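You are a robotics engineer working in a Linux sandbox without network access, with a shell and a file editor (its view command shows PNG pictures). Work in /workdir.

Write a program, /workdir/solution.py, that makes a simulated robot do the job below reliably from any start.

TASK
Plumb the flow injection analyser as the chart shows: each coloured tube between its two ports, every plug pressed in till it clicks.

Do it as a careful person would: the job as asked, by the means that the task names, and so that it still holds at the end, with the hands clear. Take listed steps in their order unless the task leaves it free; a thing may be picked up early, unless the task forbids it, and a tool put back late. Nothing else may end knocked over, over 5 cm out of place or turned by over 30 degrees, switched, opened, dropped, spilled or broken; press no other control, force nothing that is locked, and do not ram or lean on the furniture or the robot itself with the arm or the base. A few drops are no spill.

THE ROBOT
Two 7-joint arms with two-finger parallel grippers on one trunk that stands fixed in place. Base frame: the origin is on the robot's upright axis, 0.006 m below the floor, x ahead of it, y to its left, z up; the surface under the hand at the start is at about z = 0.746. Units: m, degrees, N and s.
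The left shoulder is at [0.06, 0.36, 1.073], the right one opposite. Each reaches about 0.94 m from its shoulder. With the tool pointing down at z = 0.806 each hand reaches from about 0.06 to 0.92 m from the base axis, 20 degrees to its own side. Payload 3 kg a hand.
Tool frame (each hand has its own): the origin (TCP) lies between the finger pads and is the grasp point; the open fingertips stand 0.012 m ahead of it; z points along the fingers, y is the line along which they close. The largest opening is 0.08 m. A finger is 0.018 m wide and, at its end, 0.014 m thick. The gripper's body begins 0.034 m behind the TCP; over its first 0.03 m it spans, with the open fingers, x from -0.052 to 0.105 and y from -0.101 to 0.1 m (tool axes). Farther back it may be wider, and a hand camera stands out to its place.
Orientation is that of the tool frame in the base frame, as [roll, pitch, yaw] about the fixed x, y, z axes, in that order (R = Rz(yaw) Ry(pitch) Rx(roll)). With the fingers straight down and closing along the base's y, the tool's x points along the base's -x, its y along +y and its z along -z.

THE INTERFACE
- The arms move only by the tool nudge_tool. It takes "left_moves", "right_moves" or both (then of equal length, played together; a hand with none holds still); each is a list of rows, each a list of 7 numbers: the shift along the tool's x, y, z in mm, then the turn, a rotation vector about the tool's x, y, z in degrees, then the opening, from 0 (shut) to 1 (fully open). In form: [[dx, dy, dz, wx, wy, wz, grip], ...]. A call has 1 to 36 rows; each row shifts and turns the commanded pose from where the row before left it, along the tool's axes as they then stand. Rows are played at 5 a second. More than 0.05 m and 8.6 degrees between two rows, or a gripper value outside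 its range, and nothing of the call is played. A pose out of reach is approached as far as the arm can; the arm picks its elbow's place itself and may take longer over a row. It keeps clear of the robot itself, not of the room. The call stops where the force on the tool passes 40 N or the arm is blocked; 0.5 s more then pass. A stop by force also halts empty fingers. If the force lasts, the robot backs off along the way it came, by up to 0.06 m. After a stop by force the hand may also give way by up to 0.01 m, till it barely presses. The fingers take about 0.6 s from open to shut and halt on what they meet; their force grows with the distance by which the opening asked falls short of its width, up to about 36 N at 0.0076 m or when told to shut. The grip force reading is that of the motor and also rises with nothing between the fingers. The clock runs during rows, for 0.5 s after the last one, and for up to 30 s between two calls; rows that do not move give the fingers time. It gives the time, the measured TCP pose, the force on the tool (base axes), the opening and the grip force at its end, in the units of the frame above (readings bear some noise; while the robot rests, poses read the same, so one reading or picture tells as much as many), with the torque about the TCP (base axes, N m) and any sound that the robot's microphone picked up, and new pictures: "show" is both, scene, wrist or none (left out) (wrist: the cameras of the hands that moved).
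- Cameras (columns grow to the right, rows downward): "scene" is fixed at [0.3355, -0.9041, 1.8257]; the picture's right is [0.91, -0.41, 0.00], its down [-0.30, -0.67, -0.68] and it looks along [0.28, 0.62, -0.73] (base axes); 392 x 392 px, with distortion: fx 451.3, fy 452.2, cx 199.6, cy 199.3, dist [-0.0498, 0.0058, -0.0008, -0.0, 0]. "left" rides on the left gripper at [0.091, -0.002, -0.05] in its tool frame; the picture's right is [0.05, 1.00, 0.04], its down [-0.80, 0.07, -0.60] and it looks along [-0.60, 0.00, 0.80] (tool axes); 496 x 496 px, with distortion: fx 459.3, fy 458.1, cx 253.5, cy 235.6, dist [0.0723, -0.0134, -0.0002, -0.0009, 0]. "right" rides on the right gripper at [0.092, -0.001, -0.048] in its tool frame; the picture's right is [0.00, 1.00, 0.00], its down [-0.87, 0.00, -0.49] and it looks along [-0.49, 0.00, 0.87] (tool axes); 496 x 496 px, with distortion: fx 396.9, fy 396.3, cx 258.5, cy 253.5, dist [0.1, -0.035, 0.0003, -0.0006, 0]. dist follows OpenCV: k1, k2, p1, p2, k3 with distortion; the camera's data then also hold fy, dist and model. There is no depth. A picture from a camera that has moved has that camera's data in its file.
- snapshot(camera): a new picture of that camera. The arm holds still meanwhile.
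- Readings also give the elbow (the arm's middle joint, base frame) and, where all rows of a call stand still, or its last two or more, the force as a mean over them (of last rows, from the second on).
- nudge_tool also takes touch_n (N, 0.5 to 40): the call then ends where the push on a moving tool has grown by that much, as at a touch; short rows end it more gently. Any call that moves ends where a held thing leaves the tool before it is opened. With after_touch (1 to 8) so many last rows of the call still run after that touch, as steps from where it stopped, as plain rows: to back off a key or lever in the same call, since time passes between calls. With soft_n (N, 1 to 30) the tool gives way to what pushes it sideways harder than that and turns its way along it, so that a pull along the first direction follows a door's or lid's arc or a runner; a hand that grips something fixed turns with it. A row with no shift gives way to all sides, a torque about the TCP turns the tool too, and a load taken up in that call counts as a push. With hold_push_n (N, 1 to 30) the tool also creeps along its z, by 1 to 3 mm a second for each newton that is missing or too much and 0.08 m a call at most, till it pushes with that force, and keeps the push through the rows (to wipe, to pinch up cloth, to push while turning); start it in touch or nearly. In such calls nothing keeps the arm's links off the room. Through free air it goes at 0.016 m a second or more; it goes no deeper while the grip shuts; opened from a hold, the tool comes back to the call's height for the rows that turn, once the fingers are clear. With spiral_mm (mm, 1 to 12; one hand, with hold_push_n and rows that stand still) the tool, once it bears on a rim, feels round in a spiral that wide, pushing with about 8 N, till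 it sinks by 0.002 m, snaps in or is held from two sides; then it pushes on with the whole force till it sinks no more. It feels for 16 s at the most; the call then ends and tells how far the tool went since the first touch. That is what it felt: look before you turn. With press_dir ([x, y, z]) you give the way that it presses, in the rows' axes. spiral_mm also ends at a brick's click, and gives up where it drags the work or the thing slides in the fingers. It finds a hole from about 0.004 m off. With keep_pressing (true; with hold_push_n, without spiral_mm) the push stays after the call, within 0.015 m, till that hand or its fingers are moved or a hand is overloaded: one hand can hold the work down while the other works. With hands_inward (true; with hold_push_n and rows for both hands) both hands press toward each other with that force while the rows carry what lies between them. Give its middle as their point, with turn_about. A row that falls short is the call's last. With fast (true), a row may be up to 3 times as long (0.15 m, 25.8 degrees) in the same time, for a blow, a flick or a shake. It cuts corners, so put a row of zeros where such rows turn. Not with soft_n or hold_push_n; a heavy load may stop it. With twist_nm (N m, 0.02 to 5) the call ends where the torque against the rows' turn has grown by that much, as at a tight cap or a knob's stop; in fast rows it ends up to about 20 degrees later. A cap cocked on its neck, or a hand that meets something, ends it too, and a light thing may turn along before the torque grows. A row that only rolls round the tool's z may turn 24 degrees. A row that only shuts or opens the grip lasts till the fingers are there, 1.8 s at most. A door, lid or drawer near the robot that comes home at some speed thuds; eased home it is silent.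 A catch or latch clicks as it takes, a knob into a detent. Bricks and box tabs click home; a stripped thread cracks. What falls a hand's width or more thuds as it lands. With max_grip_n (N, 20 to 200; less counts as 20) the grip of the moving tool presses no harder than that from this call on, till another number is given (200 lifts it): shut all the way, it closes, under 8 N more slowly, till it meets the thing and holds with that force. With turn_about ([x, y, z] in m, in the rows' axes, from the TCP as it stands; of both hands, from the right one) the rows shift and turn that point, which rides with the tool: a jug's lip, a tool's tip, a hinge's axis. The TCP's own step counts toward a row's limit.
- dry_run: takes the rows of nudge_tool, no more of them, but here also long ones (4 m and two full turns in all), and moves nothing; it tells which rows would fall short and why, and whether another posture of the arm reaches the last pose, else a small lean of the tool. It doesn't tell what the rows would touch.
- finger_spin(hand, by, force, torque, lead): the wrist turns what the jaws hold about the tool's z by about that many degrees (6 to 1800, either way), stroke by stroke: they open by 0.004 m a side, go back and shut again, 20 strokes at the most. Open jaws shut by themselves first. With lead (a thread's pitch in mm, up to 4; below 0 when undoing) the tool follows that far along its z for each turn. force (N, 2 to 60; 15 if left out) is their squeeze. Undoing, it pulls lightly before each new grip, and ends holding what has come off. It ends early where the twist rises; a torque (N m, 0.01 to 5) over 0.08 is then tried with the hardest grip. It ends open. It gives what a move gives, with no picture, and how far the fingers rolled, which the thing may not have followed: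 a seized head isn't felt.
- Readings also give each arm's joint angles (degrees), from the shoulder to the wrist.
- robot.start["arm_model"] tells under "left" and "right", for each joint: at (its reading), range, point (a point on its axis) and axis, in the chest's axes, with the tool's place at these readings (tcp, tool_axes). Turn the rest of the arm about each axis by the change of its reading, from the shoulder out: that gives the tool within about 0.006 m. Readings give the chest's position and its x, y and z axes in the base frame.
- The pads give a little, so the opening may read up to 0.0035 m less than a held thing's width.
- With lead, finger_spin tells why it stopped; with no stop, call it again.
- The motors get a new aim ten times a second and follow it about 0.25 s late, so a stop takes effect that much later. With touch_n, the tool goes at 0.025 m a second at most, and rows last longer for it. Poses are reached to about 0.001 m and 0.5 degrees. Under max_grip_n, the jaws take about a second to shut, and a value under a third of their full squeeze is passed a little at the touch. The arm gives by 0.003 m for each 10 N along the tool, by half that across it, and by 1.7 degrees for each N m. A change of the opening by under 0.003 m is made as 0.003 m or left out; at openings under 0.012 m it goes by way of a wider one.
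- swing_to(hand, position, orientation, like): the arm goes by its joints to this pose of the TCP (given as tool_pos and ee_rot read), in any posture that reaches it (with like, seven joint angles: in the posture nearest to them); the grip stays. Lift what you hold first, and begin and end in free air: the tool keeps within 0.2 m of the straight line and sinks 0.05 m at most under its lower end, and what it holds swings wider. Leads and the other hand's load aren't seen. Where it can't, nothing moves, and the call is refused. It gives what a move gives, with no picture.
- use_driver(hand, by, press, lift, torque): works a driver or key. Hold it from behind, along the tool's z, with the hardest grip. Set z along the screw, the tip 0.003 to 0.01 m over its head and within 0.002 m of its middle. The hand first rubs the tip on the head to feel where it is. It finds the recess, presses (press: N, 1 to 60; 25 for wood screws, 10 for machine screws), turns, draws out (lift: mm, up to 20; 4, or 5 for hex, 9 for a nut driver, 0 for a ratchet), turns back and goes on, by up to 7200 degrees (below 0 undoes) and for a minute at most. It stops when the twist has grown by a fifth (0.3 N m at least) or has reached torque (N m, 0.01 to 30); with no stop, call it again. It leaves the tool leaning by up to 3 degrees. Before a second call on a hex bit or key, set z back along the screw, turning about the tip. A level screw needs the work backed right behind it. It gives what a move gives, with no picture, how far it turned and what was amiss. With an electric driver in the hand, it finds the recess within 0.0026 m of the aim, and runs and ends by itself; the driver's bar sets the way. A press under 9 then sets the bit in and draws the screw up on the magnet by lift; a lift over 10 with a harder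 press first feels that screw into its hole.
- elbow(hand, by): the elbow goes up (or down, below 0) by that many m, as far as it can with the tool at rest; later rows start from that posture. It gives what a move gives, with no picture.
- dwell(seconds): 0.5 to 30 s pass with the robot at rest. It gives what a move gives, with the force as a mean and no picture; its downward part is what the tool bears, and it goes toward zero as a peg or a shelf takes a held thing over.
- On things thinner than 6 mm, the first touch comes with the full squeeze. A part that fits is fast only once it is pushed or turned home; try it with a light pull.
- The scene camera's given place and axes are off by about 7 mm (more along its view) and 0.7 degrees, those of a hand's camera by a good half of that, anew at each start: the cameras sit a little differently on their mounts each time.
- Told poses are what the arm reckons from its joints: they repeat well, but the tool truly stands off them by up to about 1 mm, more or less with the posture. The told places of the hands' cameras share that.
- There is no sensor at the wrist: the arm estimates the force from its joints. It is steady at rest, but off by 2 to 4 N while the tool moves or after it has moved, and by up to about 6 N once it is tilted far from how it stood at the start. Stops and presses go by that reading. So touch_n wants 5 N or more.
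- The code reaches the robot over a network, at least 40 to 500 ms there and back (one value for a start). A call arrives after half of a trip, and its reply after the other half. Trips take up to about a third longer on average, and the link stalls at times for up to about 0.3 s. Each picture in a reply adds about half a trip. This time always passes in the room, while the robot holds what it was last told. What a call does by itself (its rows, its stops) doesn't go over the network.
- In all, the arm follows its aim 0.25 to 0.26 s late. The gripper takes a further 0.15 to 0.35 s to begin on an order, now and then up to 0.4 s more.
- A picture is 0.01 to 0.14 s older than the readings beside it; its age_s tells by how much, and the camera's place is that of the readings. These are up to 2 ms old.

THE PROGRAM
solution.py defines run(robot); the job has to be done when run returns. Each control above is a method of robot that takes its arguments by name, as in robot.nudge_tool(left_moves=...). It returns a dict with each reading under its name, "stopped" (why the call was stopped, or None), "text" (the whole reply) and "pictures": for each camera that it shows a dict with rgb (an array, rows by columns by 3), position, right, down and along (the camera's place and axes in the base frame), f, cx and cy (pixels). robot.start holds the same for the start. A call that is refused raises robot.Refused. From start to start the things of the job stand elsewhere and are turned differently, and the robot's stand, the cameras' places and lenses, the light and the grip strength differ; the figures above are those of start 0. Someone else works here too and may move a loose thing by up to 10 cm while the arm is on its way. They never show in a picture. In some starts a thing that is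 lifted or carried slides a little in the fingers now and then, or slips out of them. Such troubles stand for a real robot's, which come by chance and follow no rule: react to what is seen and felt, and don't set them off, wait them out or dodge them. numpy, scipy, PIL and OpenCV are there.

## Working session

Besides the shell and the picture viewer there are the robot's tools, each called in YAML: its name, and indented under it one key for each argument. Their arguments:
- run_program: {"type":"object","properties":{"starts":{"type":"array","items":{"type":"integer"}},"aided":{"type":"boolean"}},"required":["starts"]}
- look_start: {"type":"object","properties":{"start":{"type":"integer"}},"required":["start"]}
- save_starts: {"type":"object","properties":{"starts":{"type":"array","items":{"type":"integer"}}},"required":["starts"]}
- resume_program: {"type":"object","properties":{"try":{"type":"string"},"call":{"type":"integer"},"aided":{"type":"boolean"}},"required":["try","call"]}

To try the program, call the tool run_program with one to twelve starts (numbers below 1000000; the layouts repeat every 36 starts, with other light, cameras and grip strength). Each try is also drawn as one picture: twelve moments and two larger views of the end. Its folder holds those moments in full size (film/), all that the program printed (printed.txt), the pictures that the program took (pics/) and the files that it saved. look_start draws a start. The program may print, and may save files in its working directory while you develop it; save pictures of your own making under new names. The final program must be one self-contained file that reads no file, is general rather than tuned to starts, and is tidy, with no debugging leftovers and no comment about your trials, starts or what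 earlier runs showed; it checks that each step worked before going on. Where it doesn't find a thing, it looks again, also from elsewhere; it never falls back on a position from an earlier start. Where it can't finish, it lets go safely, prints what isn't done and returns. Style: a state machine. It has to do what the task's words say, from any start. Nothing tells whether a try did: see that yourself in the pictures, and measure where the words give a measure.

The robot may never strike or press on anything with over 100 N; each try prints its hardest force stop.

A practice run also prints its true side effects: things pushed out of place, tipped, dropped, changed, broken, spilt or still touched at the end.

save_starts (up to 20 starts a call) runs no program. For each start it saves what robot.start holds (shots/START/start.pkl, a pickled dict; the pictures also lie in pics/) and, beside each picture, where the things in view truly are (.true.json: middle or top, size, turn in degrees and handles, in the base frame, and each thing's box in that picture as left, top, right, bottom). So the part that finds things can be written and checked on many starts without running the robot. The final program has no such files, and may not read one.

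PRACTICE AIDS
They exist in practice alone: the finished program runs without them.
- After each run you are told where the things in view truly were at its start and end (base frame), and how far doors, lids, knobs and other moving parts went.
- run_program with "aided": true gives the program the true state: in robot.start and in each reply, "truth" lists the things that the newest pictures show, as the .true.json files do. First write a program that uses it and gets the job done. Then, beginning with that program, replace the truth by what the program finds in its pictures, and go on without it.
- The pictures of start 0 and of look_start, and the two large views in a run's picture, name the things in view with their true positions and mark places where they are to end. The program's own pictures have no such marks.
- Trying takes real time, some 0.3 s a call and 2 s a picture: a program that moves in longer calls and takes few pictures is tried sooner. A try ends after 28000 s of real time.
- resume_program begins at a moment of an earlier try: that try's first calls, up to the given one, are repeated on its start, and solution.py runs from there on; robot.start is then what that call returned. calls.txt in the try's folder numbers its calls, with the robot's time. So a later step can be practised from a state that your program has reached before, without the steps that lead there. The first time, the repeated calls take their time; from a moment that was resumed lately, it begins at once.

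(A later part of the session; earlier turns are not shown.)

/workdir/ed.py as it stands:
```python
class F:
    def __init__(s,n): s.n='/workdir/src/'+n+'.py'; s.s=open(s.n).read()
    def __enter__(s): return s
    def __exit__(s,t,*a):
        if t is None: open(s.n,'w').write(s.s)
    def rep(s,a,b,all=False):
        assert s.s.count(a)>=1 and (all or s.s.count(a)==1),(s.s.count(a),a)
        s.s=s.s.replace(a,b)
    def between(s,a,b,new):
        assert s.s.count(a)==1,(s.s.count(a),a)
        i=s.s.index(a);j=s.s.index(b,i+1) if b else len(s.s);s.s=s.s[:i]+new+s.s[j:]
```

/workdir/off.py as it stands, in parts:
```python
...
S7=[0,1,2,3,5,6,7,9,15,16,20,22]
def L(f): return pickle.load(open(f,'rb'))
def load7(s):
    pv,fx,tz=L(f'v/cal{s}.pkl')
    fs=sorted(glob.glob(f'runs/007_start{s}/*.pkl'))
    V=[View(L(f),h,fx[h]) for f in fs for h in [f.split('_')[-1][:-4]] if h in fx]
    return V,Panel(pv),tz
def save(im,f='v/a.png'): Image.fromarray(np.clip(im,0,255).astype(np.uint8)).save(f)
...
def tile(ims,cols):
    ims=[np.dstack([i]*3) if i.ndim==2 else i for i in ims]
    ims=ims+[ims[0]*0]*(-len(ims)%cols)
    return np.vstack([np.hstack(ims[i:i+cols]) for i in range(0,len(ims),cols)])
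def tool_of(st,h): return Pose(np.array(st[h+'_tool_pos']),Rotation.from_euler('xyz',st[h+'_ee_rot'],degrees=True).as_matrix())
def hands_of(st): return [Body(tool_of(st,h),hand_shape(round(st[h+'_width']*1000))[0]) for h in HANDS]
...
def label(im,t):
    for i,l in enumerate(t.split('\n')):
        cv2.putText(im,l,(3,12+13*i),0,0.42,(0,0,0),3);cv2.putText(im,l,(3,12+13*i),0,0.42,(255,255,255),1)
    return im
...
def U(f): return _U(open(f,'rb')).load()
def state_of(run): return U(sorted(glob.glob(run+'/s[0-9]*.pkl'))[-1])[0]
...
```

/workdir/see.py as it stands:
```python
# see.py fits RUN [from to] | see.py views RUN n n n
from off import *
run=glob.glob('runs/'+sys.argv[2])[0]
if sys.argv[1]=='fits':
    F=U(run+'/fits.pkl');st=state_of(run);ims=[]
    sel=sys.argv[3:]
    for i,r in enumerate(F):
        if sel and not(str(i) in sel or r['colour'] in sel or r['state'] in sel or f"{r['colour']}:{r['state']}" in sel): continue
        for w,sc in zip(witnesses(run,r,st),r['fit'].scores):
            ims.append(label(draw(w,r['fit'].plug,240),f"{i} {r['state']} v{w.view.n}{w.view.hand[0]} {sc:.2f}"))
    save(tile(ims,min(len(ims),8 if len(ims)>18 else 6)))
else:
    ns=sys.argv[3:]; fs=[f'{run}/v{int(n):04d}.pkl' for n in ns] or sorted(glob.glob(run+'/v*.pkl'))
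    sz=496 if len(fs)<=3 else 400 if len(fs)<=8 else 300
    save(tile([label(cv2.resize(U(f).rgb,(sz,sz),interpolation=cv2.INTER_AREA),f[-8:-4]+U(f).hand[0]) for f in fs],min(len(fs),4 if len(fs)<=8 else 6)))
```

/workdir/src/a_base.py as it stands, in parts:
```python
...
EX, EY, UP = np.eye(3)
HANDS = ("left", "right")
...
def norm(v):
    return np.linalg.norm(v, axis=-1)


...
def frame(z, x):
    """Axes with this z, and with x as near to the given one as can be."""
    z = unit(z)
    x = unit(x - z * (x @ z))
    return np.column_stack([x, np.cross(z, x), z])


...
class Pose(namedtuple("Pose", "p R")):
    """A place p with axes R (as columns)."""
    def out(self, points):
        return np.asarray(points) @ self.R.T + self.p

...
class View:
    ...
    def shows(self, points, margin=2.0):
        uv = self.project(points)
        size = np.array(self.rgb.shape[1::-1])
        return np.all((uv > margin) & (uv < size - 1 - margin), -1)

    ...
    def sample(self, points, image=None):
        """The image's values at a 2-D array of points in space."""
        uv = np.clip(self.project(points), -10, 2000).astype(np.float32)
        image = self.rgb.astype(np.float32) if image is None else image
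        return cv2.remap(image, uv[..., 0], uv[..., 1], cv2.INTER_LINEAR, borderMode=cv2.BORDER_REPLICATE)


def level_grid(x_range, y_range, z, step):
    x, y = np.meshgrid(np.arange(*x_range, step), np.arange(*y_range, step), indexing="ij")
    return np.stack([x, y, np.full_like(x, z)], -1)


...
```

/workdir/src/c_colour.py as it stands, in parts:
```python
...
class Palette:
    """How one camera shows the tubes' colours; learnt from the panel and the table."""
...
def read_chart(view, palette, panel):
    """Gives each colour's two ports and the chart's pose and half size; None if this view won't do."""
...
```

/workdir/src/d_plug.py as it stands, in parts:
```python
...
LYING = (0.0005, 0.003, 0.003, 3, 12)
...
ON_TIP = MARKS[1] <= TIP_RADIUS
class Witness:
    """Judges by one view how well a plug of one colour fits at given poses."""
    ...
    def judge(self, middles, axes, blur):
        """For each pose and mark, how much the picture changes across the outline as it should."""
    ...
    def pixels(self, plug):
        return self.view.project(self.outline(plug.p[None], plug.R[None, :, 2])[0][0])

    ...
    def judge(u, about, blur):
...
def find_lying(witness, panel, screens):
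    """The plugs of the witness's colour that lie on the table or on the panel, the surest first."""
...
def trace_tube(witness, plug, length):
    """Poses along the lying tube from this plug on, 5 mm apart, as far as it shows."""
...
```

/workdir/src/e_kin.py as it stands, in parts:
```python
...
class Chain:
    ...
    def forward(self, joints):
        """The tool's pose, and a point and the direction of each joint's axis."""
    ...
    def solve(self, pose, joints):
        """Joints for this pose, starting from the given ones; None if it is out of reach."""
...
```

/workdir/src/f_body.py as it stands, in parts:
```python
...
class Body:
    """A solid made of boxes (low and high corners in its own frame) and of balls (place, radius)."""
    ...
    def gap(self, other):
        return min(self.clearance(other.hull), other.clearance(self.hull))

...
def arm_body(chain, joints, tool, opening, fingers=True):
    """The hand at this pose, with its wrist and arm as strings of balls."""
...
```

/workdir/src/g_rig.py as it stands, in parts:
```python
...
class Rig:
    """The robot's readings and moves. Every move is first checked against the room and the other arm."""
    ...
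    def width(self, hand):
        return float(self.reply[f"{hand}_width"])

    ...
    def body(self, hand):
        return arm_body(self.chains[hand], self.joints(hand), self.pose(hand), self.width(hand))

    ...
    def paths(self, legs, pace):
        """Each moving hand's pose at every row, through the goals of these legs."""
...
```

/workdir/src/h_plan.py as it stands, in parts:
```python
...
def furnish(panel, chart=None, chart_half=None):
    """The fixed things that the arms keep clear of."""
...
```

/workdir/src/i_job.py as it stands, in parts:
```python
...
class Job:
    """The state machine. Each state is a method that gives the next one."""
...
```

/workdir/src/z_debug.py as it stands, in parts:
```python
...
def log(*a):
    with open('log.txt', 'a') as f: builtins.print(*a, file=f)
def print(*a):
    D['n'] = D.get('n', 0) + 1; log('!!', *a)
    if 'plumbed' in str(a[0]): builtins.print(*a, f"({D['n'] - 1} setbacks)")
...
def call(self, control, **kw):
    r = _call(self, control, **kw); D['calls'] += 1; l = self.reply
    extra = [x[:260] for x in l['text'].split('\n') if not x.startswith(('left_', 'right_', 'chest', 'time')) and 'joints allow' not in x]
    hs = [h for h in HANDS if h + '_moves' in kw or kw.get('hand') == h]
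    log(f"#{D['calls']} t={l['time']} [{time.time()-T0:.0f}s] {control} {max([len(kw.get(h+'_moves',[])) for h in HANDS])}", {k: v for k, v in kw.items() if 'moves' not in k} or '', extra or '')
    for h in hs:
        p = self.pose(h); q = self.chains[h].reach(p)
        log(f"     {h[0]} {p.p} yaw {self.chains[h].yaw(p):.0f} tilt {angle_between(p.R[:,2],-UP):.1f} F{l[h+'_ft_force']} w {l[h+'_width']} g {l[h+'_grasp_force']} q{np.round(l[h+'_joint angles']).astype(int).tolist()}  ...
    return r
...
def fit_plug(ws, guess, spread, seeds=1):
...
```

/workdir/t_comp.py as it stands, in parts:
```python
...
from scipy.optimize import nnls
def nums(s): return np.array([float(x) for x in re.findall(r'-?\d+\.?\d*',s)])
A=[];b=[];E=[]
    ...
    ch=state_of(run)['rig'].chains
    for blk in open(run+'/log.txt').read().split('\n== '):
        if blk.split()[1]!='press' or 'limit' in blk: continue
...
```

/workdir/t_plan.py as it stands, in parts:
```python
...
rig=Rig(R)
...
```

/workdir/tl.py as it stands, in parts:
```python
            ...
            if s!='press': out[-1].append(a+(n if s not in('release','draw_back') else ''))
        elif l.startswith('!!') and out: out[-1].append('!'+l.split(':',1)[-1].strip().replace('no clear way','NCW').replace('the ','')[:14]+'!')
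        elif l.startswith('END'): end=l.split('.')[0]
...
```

```bash
cd /workdir && cat t_plan.py; python - <<'E'
from off import *
import json
P=L('v/panels.pkl');print(list(P),P[0])
for s in range(24):
    names=set()
    for f in glob.glob(f'shots/{s}/pics/*.true.json'):
        j=json.load(open(f)); j=j if isinstance(j,list) else j.get('things',j)
        names|={(t['name'],tuple(t.get('centre') or t.get('top'))) for t in j}
    print(s,len([n for n in names if 'luer' in n[0]]),end='; ')
print([t for t in j if 'luer' in t['name']][0],{n for n,_ in names})
E
cat > why.py <<'E'
# why.py RUNGLOB: reasons for the first "no clear way" of each kind (poses rebuilt from the log)
from off import *
def nums(s): return np.array([float(x) for x in re.findall(r'-?\d+\.?\d*',s)])
class Stop(Exception): pass
def clear(self,paths,margin):
    joints={h:self.joints(h) for h in paths};bodies={h:self.body(h) for h in HANDS};gaps=[];n=len(list(paths.values())[0])
    for i,poses in enumerate(zip(*paths.values())):
        for h,p in zip(paths,poses):
            q=self.chains[h].solve(p,joints[h])
            if q is None: W.append(f'{h[0]}IK@{i}/{n}{np.degrees(joints[h]).round().astype(int).tolist()}'.replace(' ','')); return False
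            joints[h]=q;bodies[h]=arm_body(self.chains[h],q,p,max(self.width(h),self.asked[h]))
        gaps.append(self.gaps(bodies,paths))
    gaps=np.array(gaps);least=np.minimum(np.clip(gaps[-1],0,margin),gaps[0])-.0015
    if np.all(gaps>=least):
        for h in paths: setq(self,h,joints[h],paths[h][-1])
        W.clear();return True
    i,j=np.unravel_index((gaps-least).argmin(),gaps.shape);nm=['arms']+[h[0]+x for h in paths for x in ['floor',*self.room]]
    W.append(f'{nm[j]}@{i}/{n}:{1000*gaps[0,j]:.0f},{1000*gaps[i,j]:.0f},{1000*gaps[-1,j]:.0f}');return False
def setq(rig,h,q,p=None):
    p=p or rig.chains[h].forward(q)[0];rig.reply.update({h+'_joint angles':np.degrees(q),h+'_tool_pos':p.p,h+'_ee_rot':Rotation.from_matrix(p.R).as_euler('xyz',degrees=True)})
def stop(*a,**k): raise Stop
Rig.is_clear=clear;Rig.call=lambda *a,**k:None;Rig.look=stop
for run in sorted(glob.glob('runs/'+sys.argv[1])):
    last={};seen=set()
    for l in open(run+'/log.txt'):
        if l.startswith('=='): w=l.split();at=dict(last)
        elif ' yaw ' in l: last['left' if l[5]=='l' else 'right']=(nums(l.split('q[')[1].split(']')[0]),float(l.split(' w ')[1].split()[0]))
        elif 'no clear' in l and w[2] not in seen and max(abs(x[0][2]) for x in at.values())<60:
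            seen.add(w[2]);job=Job.__new__(Job);d,n=U(f'{run}/s{int(w[5]):04d}.pkl');job.__dict__.update(d);job.rig.reply={};W=[]
            for h,(q,wd) in at.items(): setq(job.rig,h,np.radians(q));job.rig.reply[h+'_width']=wd
            try: getattr(job,w[2])()
            except (Stop,KeyError): continue
            except Setback as e: print(run[9:],w[1],w[2],w[5],W[:3])
E
python why.py '011*'
```

```text
from off import *
class R: start=L('shots/0/start.pkl')
rig=Rig(R)
P=L('v/panels.pkl')
for s in map(int,sys.argv[1:]):
    p=Panel(P[s]); rig.floor=p.table; rig.room=furnish(p); pl=Planner(rig,p)
    print(s,p.values[:4])
    CH={'b':((0,0),(1,0)),'y':((0,1),(1,1)),'r':((0,2),(2,1)),'g':((1,2),(2,0)),'o':((2,2),(3,0)),'p':((3,1),(4,0)),'k':((4,1),(4,2))}
    for c,ports in CH.items():
        t=time.time();r=[pl.link(h,ports) for h in HANDS]
        print('  ',c,' | '.join(f'{q.cost:5.1f} '+(' '.join(f'{x.port[0]}{x.port[1]}:{wrap(x.yaw):4.0f}/{x.slant:3d}' for x in q.seats) if q.seats else ' '*23) for q in r),'%.1fs'%(time.time()-t))
[0, 1, 2, 3, 5, 6, 7, 8, 9, 10, 11, 12, 14, 15, 16, 19, 20, 22] [  0.6716  -0.0359   0.7914 -19.2014   0.0489   0.0685]
0 10; 1 10; 2 10; 3 10; 4 10; 5 10; 6 10; 7 10; 8 10; 9 10; 10 10; 11 10; 12 10; 13 10; 14 10; 15 10; 16 10; 17 10; 18 10; 19 10; 20 10; 21 10; 22 10; 23 10; {'name': 'blue luer plug', 'centre': [0.79, -0.288, 0.739], 'size': [0.014, 0.014, 0.036], 'yaw': -73.0, 'tilt': 90, 'foot_top_z': [0.732, 0.746]} {'yellow luer plug', 'green luer plug', 'red luer plug', 'yellow tube', 'blue luer plug', 'red tube', 'blue tube', 'purple tube', 'orange tube', 'green tube', 'orange luer plug'}
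start15 green bring_first 328 ['lhousing@10/12:82,-15,-15']
start7 green bring_first 511 ['arms@8/14:10,-8,-8']
```

```bash
cd /workdir && cat > t_gap.py <<'E'
from off import *
def nums(s): return np.array([float(x) for x in re.findall(r'-?\d+\.?\d*',s)])
rows=[]
for run in sorted(glob.glob('runs/'+sys.argv[1])):
    rig=state_of(run)['rig'];last={}
    for blk in open(run+'/log.txt').read().split('\n#'):
        ls=[l for l in blk.split('\n') if ' yaw ' in l]
        for l in ls: last['left' if l[5]=='l' else 'right']=(np.radians(nums(l.split('q[')[1].split(']')[0])),nums(l.split(']')[0]))
        if len(last)<2 or not ls: continue
        B=[arm_body(rig.chains[h],q,Pose(p,rig.chains[h].forward(q)[0].R),.02,False) for h in HANDS for q,p in [last[h]]]
        g=cdist(B[0].balls[:,:3],B[1].balls[:,:3])-B[0].balls[:,3:]-B[1].balls[:,3]
        head=blk.split('\n')[0]
        rows.append((round(g.min()*1000),np.unravel_index(g.argmin(),g.shape),run[9:],head.split()[0],'other arm' in head,round(1000*B[0].gap(B[1]))))
        if 'its limit' in head: print(run,head.split()[0],{n:[round(1000*b.gap(t)) for b in B] for n,t in rig.room.items()},B[0].gap(B[1]))
print([(r[0],*map(int,r[1]),*r[2:]) for r in rows if r[4]])
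seen=set()
for r in sorted(rows,key=lambda r:r[0]):
    k=(r[2],int(r[3])//60)
    if k not in seen and len(seen)<10: seen.add(k);print(r[0],*map(int,r[1]),*r[2:],end=' | ')
E
python t_gap.py '011*'; python see.py views 011_start3 523 525 622 630
```

```text
runs/011_start0 415 {'housing': [93, 383], 'bar': [255, 404], 'modules': [262, 387], 'pump': [329, 553], 'back': [479, 422], 'chart': [388, 440]} 0.1839473602152552
runs/011_start0 426 {'housing': [91, 383], 'bar': [252, 404], 'modules': [259, 387], 'pump': [329, 554], 'back': [477, 422], 'chart': [387, 440]} 0.18525733820116969
runs/011_start3 526 {'housing': [186, 392], 'bar': [165, 449], 'modules': [175, 437], 'pump': [178, 536], 'back': [11, 422], 'chart': [62, 501]} 0.4185468810651731
runs/011_start3 535 {'housing': [187, 392], 'bar': [167, 449], 'modules': [177, 437], 'pump': [181, 536], 'back': [12, 422], 'chart': [64, 502]} 0.41825428022732347
runs/011_start3 544 {'housing': [182, 393], 'bar': [162, 449], 'modules': [175, 437], 'pump': [179, 536], 'back': [10, 422], 'chart': [57, 502]} 0.4240662474728245
[(46, 5, 6, 'start20', '667', True, 35), (46, 5, 6, 'start20', '668', True, 35), (58, 5, 6, 'start20', '688', True, 47), (54, 5, 6, 'start20', '693', True, 40), (54, 5, 3, 'start3', '288', True, 36), (43, 5, 3, 'start3', '293', True, 30)]
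-31 20 20 start3 711 False -31 | -19 10 5 start20 217 False -19 | -6 10 5 start22 326 False -6 | -6 20 20 start3 720 False -6 | -6 20 20 start3 780 False -6 | -6 20 20 start3 840 False -6 | -6 20 20 start3 900 False -6 | -6 20 20 start3 960 False -6 | -4 11 6 start15 561 False -4 | 3 10 5 start15 159 False 3 | 
```

View /workdir/v/a.png

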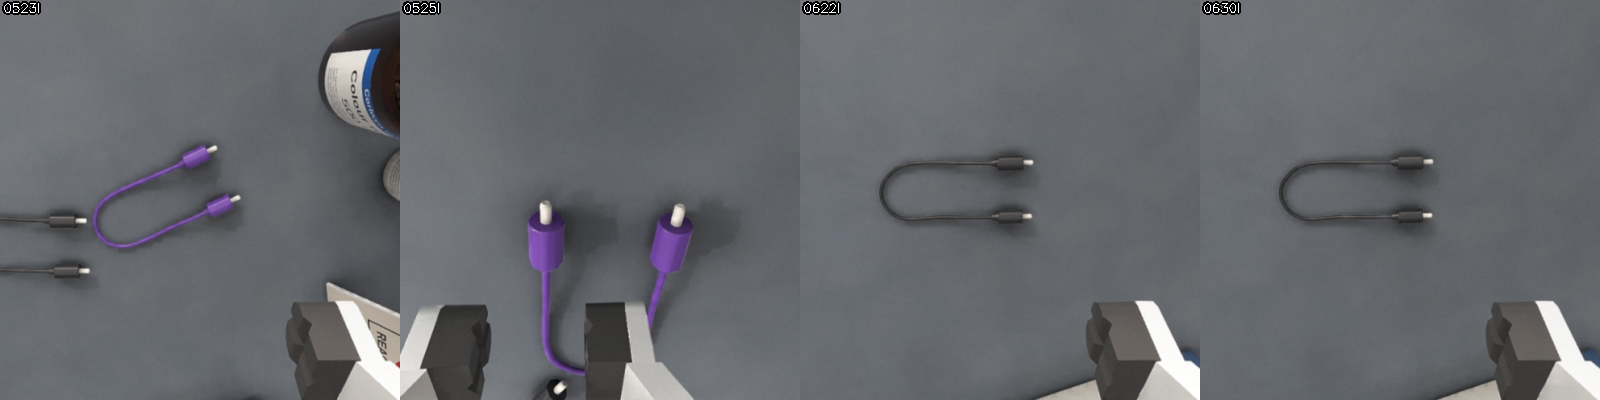

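```bash
cd /workdir && python - <<'E'
from off import *
ims=[]
for s in S7:
    V,p,tz=load7(s);pal=Palette([v for v in V if v.hand=='right'],p)
    ch=[c for c in (read_chart(v,Palette([u for u in V if u.hand==v.hand],p),p) for v in V[2:4]) if c]
    g=level_grid((.8,1.1),(-.6,.6),p.table,.0025)[::-1,::-1]
    a,b=[(v.sample(g)*v.shows(g)[...,None]) for v in V[:2]]
    if V[0].hand=='right': a,b=b,a
    im=np.ascontiguousarray(np.where(g[...,1:2]>0,a,b).astype(np.uint8))
    for x in(.9,.95): im[int((1.1-x)/.0025),::4]=(0,255,255)
    ims.append(label(im,f"{s} "+(f"{ch[0][1].p[:2].round(2)}" if ch else '')))
save(tile(ims,3))
m=[]
for s in range(24):
    class R: start=L(f'shots/{s}/start.pkl')
    r=Rig(R);m+=[[*1000*x.p,*np.degrees([np.arcsin(-x.R[0,2]),np.arcsin(x.R[1,2])]),R.start['pictures'][h]['f']] for h,x in r.mounts.items()]
print(np.min(m,0),np.max(m,0),np.std(m,0))
E
```

```text
[ 83.2     -6.8485 -52.2     29.1945  -3.6824 367.2   ] [ 95.4011   5.2    -42.2     39.0723   3.8526 476.    ] [ 3.297   3.4327  1.9466  3.1453  2.1066 31.0847]
```

View /workdir/v/a.png

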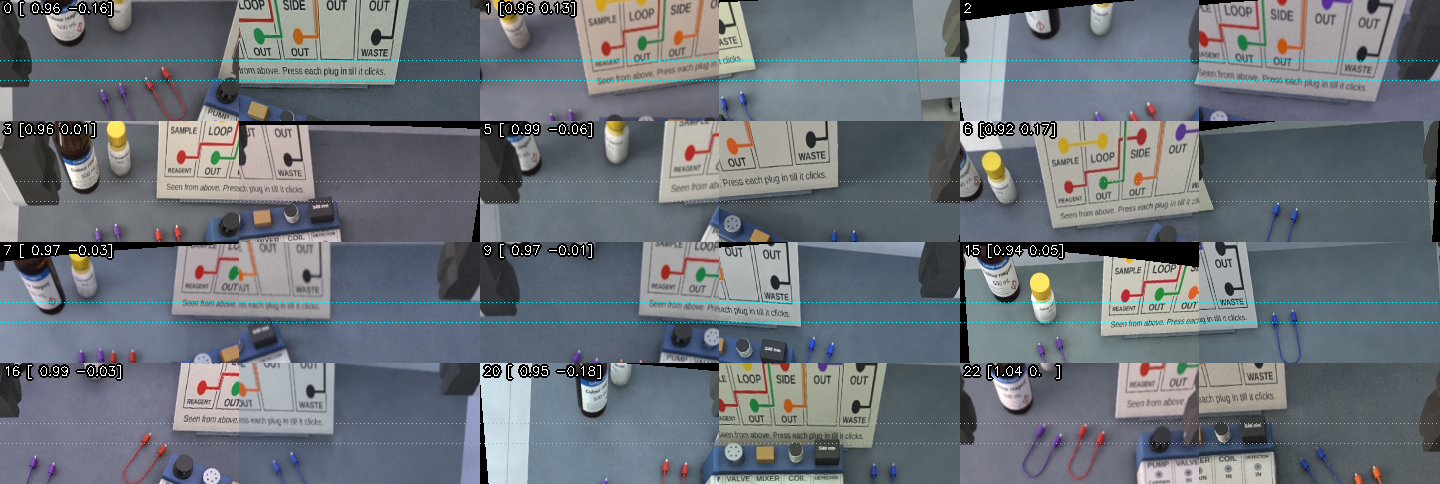

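```bash
cd /workdir && cat > t_b.py <<'E'
from off import *
G=fit_plug.__globals__;_f=fit_plug
def f(*a):
    r=_f(*a);print('  ',r.plug.p.round(3),round(r.score,2),len(trace_tube(a[0][0],r.plug,.1)),end='');return r
G['fit_plug']=f
ims=[]
for run,n in(('011_start3',622),('011_start3',626),('011_start15',698),('011_start22',19)):
    run='runs/'+run;st=state_of(run)
    v=U([x for x in sorted(glob.glob(run+'/v*.pkl')) if int(x[-8:-4])>=n][0]);w=Witness(v,st['palettes'][v.hand],'black',st['panel'].scale)
    print(run,st['palettes'][v.hand].ground,np.median(v.rgb));r=find_lying(w,st['panel'],[t for k,t in st['rig'].room.items() if k!='back']);print('\n->',[x.score for x in r])
    ims+=[cv2.resize(x,(330,330),interpolation=cv2.INTER_AREA) for x in(v.rgb,w.image[...,0]*255)]
save(tile(ims,4))
E
python t_b.py
```

```text
runs/011_start3 (-0.03320644586044928-0.02797915831669361j) 107.0
   [0.675 0.265 0.741] 0.27 0   [0.677 0.267 0.741] 0.31 20   [0.687 0.312 0.741] 0.26 0   [0.688 0.315 0.741] 0.34 20   [0.654 0.061 0.741] 0.16 0   [0.654 0.061 0.741] 0.1 11   [0.815 0.085 0.741] 0.26 0   [0.816 0.082 0.741] 0.25 0   [0.588 0.327 0.741] 0.23 20   [0.59  0.33  0.741] 0.23 20
-> []
runs/011_start3 (-0.03320644586044928-0.02797915831669361j) 111.0
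   [0.676 0.274 0.741] 0.53 0   [0.677 0.274 0.741] 0.71 20   [0.688 0.32  0.741] 0.69 20   [0.687 0.32  0.741] 0.52 0   [0.229 0.2   0.741] 0.4 0   [0.235 0.194 0.741] 0.27 0   [0.613 0.045 0.741] 0.41 7   [0.611 0.049 0.741] 0.38 0   [ 0.619 -0.031  0.741] 0.38 0   [ 0.614 -0.038  0.741] 0.19 2
-> [1.0079320550109592, 0.9927352393149345]
runs/011_start15 (-0.03884715264831554-0.013522206969207659j) 125.0
   [0.597 0.353 0.74 ] 0.75 20   [0.597 0.353 0.74 ] 0.52 0   [0.582 0.398 0.74 ] 0.74 20   [0.582 0.398 0.74 ] 0.51 0   [0.632 0.14  0.74 ] 0.19 0   [0.632 0.139 0.74 ] 0.01 0   [0.498 0.358 0.74 ] 0.27 20   [0.498 0.357 0.74 ] 0.28 18   [0.508 0.367 0.74 ] 0.33 20   [0.512 0.369 0.74 ] 0.25 14
-> [1.0486307871382528, 1.0353325027749622]
runs/011_start22 (-0.036333872168237545-0.026717582248066078j) 126.0
   [0.573 0.347 0.738] 0.49 0   [0.572 0.347 0.738] 0.41 0   [0.577 0.3   0.738] 0.47 0   [0.577 0.298 0.738] 0.39 0   [ 0.839 -0.032  0.783] 0.42 8   [ 0.838 -0.032  0.783] 0.38 6   [0.666 0.124 0.738] 0.48 5   [0.666 0.124 0.738] 0.43 0   [ 0.679 -0.063  0.738] 0.39 0   [ 0.679 -0.063  0.738] 0.35 2
-> [0.5539889374009633]
```

View /workdir/v/a.png

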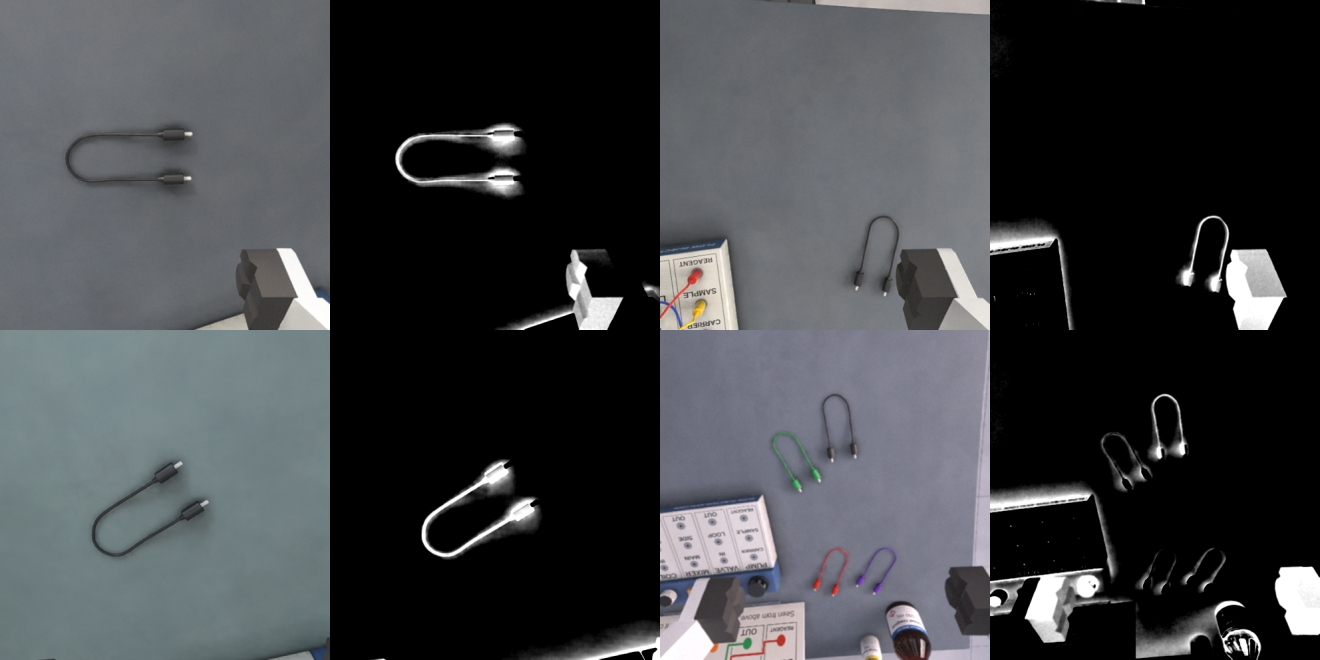

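```bash
cd /workdir && python - <<'E'
from ed import F
with F('d_plug') as f:
    f.rep("self.image = np.dstack([like, np.log(rgb.mean(-1) + 12.0)])","self.image = np.dstack([like, np.log(rgb + 12.0)])")
    f.between("        contrast = outer[..., 1] - inner[..., 1]","    def pixels(",'''        change = outer[..., 1:] - inner[..., 1:]
        contrast = change.mean(-1)
        body = inner[..., 0] - outer[..., 0]
        tip = (1 - inner[..., 0]) * np.maximum(np.tanh(np.abs(contrast) / 0.35), outer[..., 0])
        if self.black:
            edge = np.maximum(contrast, -0.5 * contrast) + 2 * norm(change - contrast[..., None])
            body = np.tanh(edge / 0.35) * (0.3 + 0.7 * inner[..., 0])
            light = inner[..., 1:].mean(-1)
            paler = np.clip((light - light[:, ~ON_TIP].mean(1, keepdims=True) - 0.15) / 0.45, 0, 1)
            tip = paler * np.tanh(np.abs(contrast) / 0.25) * 1.3 - 0.3
        return np.where(ON_TIP, tip, body)

''')
    f.rep("if seen.max() < 0.15 or","if seen.max() < 0.1 or")
    f.rep('''    shifts = level_grid((-0.006, 0.007), (-0.006, 0.007), 0.0, 0.003).reshape(-1, 3)
    shifts, axes = map(np.array, zip(*itertools.product(shifts, map(heading, range(0, 180, 15)))))''','''    shifts = level_grid((-0.008, 0.009), (-0.008, 0.009), 0.0, 0.002).reshape(-1, 3)
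    shifts, axes = map(np.array, zip(*itertools.product(shifts, map(heading, range(0, 360, 12)))))''')
    f.rep("witness.judge(place + shifts, axes, 0.003)[:, ~ON_TIP].mean(1)","witness.judge(place + shifts, axes, 0.002).mean(1)")
    f.rep('''        fit = max((fit_plug([witness], Pose(place, frame(way * axis, UP)), LYING) for way in (1, -1)),
                  key=lambda fit: fit.score)''','''        fit = max((fit_plug([witness], Pose(place, frame(way * axis, UP)), LYING) for way in (1, -1)),
                  key=lambda fit: fit.score + 0.005 * len(trace_tube(witness, fit.plug, 0.05)))''')
    f.rep("LYING = (0.0005, 0.003, 0.003, 3, 12)","LYING = (0.0005, 0.0015, 0.0015, 3, 8)")
with F('c_colour') as f:
    f.rep("(0.88 - rgb.mean(-1) / level) / 0.35","(0.95 - rgb.mean(-1) / level) / 0.35")
E
python t_b.py | grep -v "^runs"; cat > t_b2.py <<'E'
from off import *
ims=[]
for s in S7:
    V,p,tz=load7(s);out=[]
    v=[v for v in V[:2] if v.hand=='left'][0];pal=Palette([u for u in V if u.hand=='left'],p)
    ch=[c for c in (read_chart(x,Palette([u for u in V if u.hand==x.hand],p),p) for x in V[2:4]) if c]
    room=furnish(p,*(ch[0][1:] if ch else ()));t=time.time()
    for c in ('black','purple','green','red'):
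        w=Witness(v,pal,c,p.scale);v.bodies=[Body(Pose(v.told.p-v.told.R@np.array([0,0,0]),np.eye(3)))]
        r=find_lying(w,p,[t for k,t in room.items() if k!='back']);out.append((c[:3],[round(x.score,2) for x in r],round(float(norm(r[0].plug.p-r[-1].plug.p)),3) if r else None))
    print(s,*out,'%.1fs'%(time.time()-t))
E
python t_b2.py
```

```text
   [0.677 0.274 0.741] 0.65 20   [0.677 0.274 0.741] 0.38 0   [0.688 0.321 0.741] 0.71 20   [0.688 0.321 0.741] 0.44 0   [0.818 0.08  0.741] 0.36 0   [0.818 0.08  0.741] 0.36 0   [0.657 0.067 0.742] 0.45 0   [0.661 0.068 0.741] 0.35 9   [0.59  0.33  0.741] 0.21 16   [0.59  0.33  0.741] 0.21 20
-> [1.0072847166416898, 0.9533605937679142]
   [0.677 0.274 0.741] 0.83 20   [0.676 0.274 0.741] 0.57 0   [0.688 0.32  0.741] 0.83 20   [0.687 0.321 0.741] 0.58 0   [0.613 0.045 0.741] 0.64 8   [0.612 0.045 0.741] 0.49 20   [ 0.622 -0.032  0.741] 0.55 0   [ 0.623 -0.034  0.741] 0.62 3   [0.619 0.001 0.741] 0.59 2   [0.619 0.    0.741] 0.58 2
-> [1.1324815594058737, 1.1262580628871637]
   [0.598 0.352 0.74 ] 0.88 20   [0.597 0.352 0.74 ] 0.58 0   [0.582 0.398 0.74 ] 0.86 20   [0.582 0.397 0.74 ] 0.55 0   [0.629 0.141 0.74 ] -0.11 0   [0.63  0.142 0.74 ] 0.08 0   [0.692 0.161 0.74 ] 0.17 0   [0.692 0.162 0.74 ] 0.33 0   [0.501 0.361 0.74 ] 0.24 20   [0.501 0.361 0.74 ] 0.24 11
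-> [1.1803538458018281, 1.1564830352738582]
   [0.666 0.129 0.738] 0.69 2   [0.666 0.125 0.738] 0.51 9   [0.577 0.304 0.738] 0.65 20   [0.577 0.304 0.738] 0.35 0   [0.572 0.352 0.738] 0.66 20   [0.572 0.347 0.738] 0.38 0   [0.669 0.083 0.738] 0.55 2   [0.67  0.081 0.738] 0.5 2   [ 0.675 -0.064  0.738] 0.54 0   [ 0.678 -0.065  0.739] 0.6 7
-> [0.9561354222917362, 0.953564769068914]
0 ('bla', [1.06, 1.01], 0.048) ('pur', [1.15, 1.12], 0.048) ('gre', [1.11, 1.11], 0.048) ('red', [1.16, 1.15], 0.048) 3.2s
1 ('bla', [1.13, 1.1], 0.048) ('pur', [1.07, 0.98], 0.048) ('gre', [1.05, 1.01], 0.048) ('red', [1.1, 1.1], 0.048) 3.5s
2 ('bla', [1.11, 1.09], 0.048) ('pur', [1.08, 1.07], 0.048) ('gre', [1.1, 1.09], 0.048) ('red', [1.13, 1.08], 0.048) 3.4s
3 ('bla', [1.14, 1.13], 0.048) ('pur', [1.13, 1.13], 0.048) ('gre', [1.09, 1.08], 0.048) ('red', [1.14, 1.1], 0.048) 3.7s
5 ('bla', [0.9, 0.87], 0.049) ('pur', [0.98, 0.97], 0.048) ('gre', [1.06, 1.05], 0.048) ('red', [1.0, 0.84], 0.048) 3.8s
6 ('bla', [1.14, 1.13], 0.048) ('pur', [1.11, 1.1], 0.048) ('gre', [1.11, 1.08], 0.048) ('red', [1.13, 1.09], 0.048) 3.2s
7 ('bla', [1.04, 0.86], 0.048) ('pur', [1.13, 1.07], 0.048) ('gre', [1.08, 1.08], 0.048) ('red', [1.08, 1.08], 0.048) 3.0s
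9 ('bla', [1.12, 1.09], 0.048) ('pur', [1.09, 1.02], 0.048) ('gre', [1.09, 1.08], 0.032) ('red', [1.11, 1.07], 0.048) 2.5s
15 ('bla', [1.11, 1.11], 0.048) ('pur', [1.13, 1.13], 0.048) ('gre', [1.18, 1.17], 0.048) ('red', [1.13, 1.12], 0.048) 3.0s
16 ('bla', [1.04, 1.03], 0.047) ('pur', [1.21, 1.19], 0.048) ('gre', [1.18, 1.16], 0.046) ('red', [1.15, 1.15], 0.048) 3.0s
20 ('bla', [1.13, 1.11], 0.048) ('pur', [1.15, 1.14], 0.048) ('gre', [1.13, 1.13], 0.048) ('red', [1.16, 1.15], 0.048) 2.9s
22 ('bla', [0.89, 0.73], 0.193) ('pur', [1.12, 1.08], 0.048) ('gre', [1.06, 1.04], 0.048) ('red', [1.1, 1.07], 0.048) 2.9s
```

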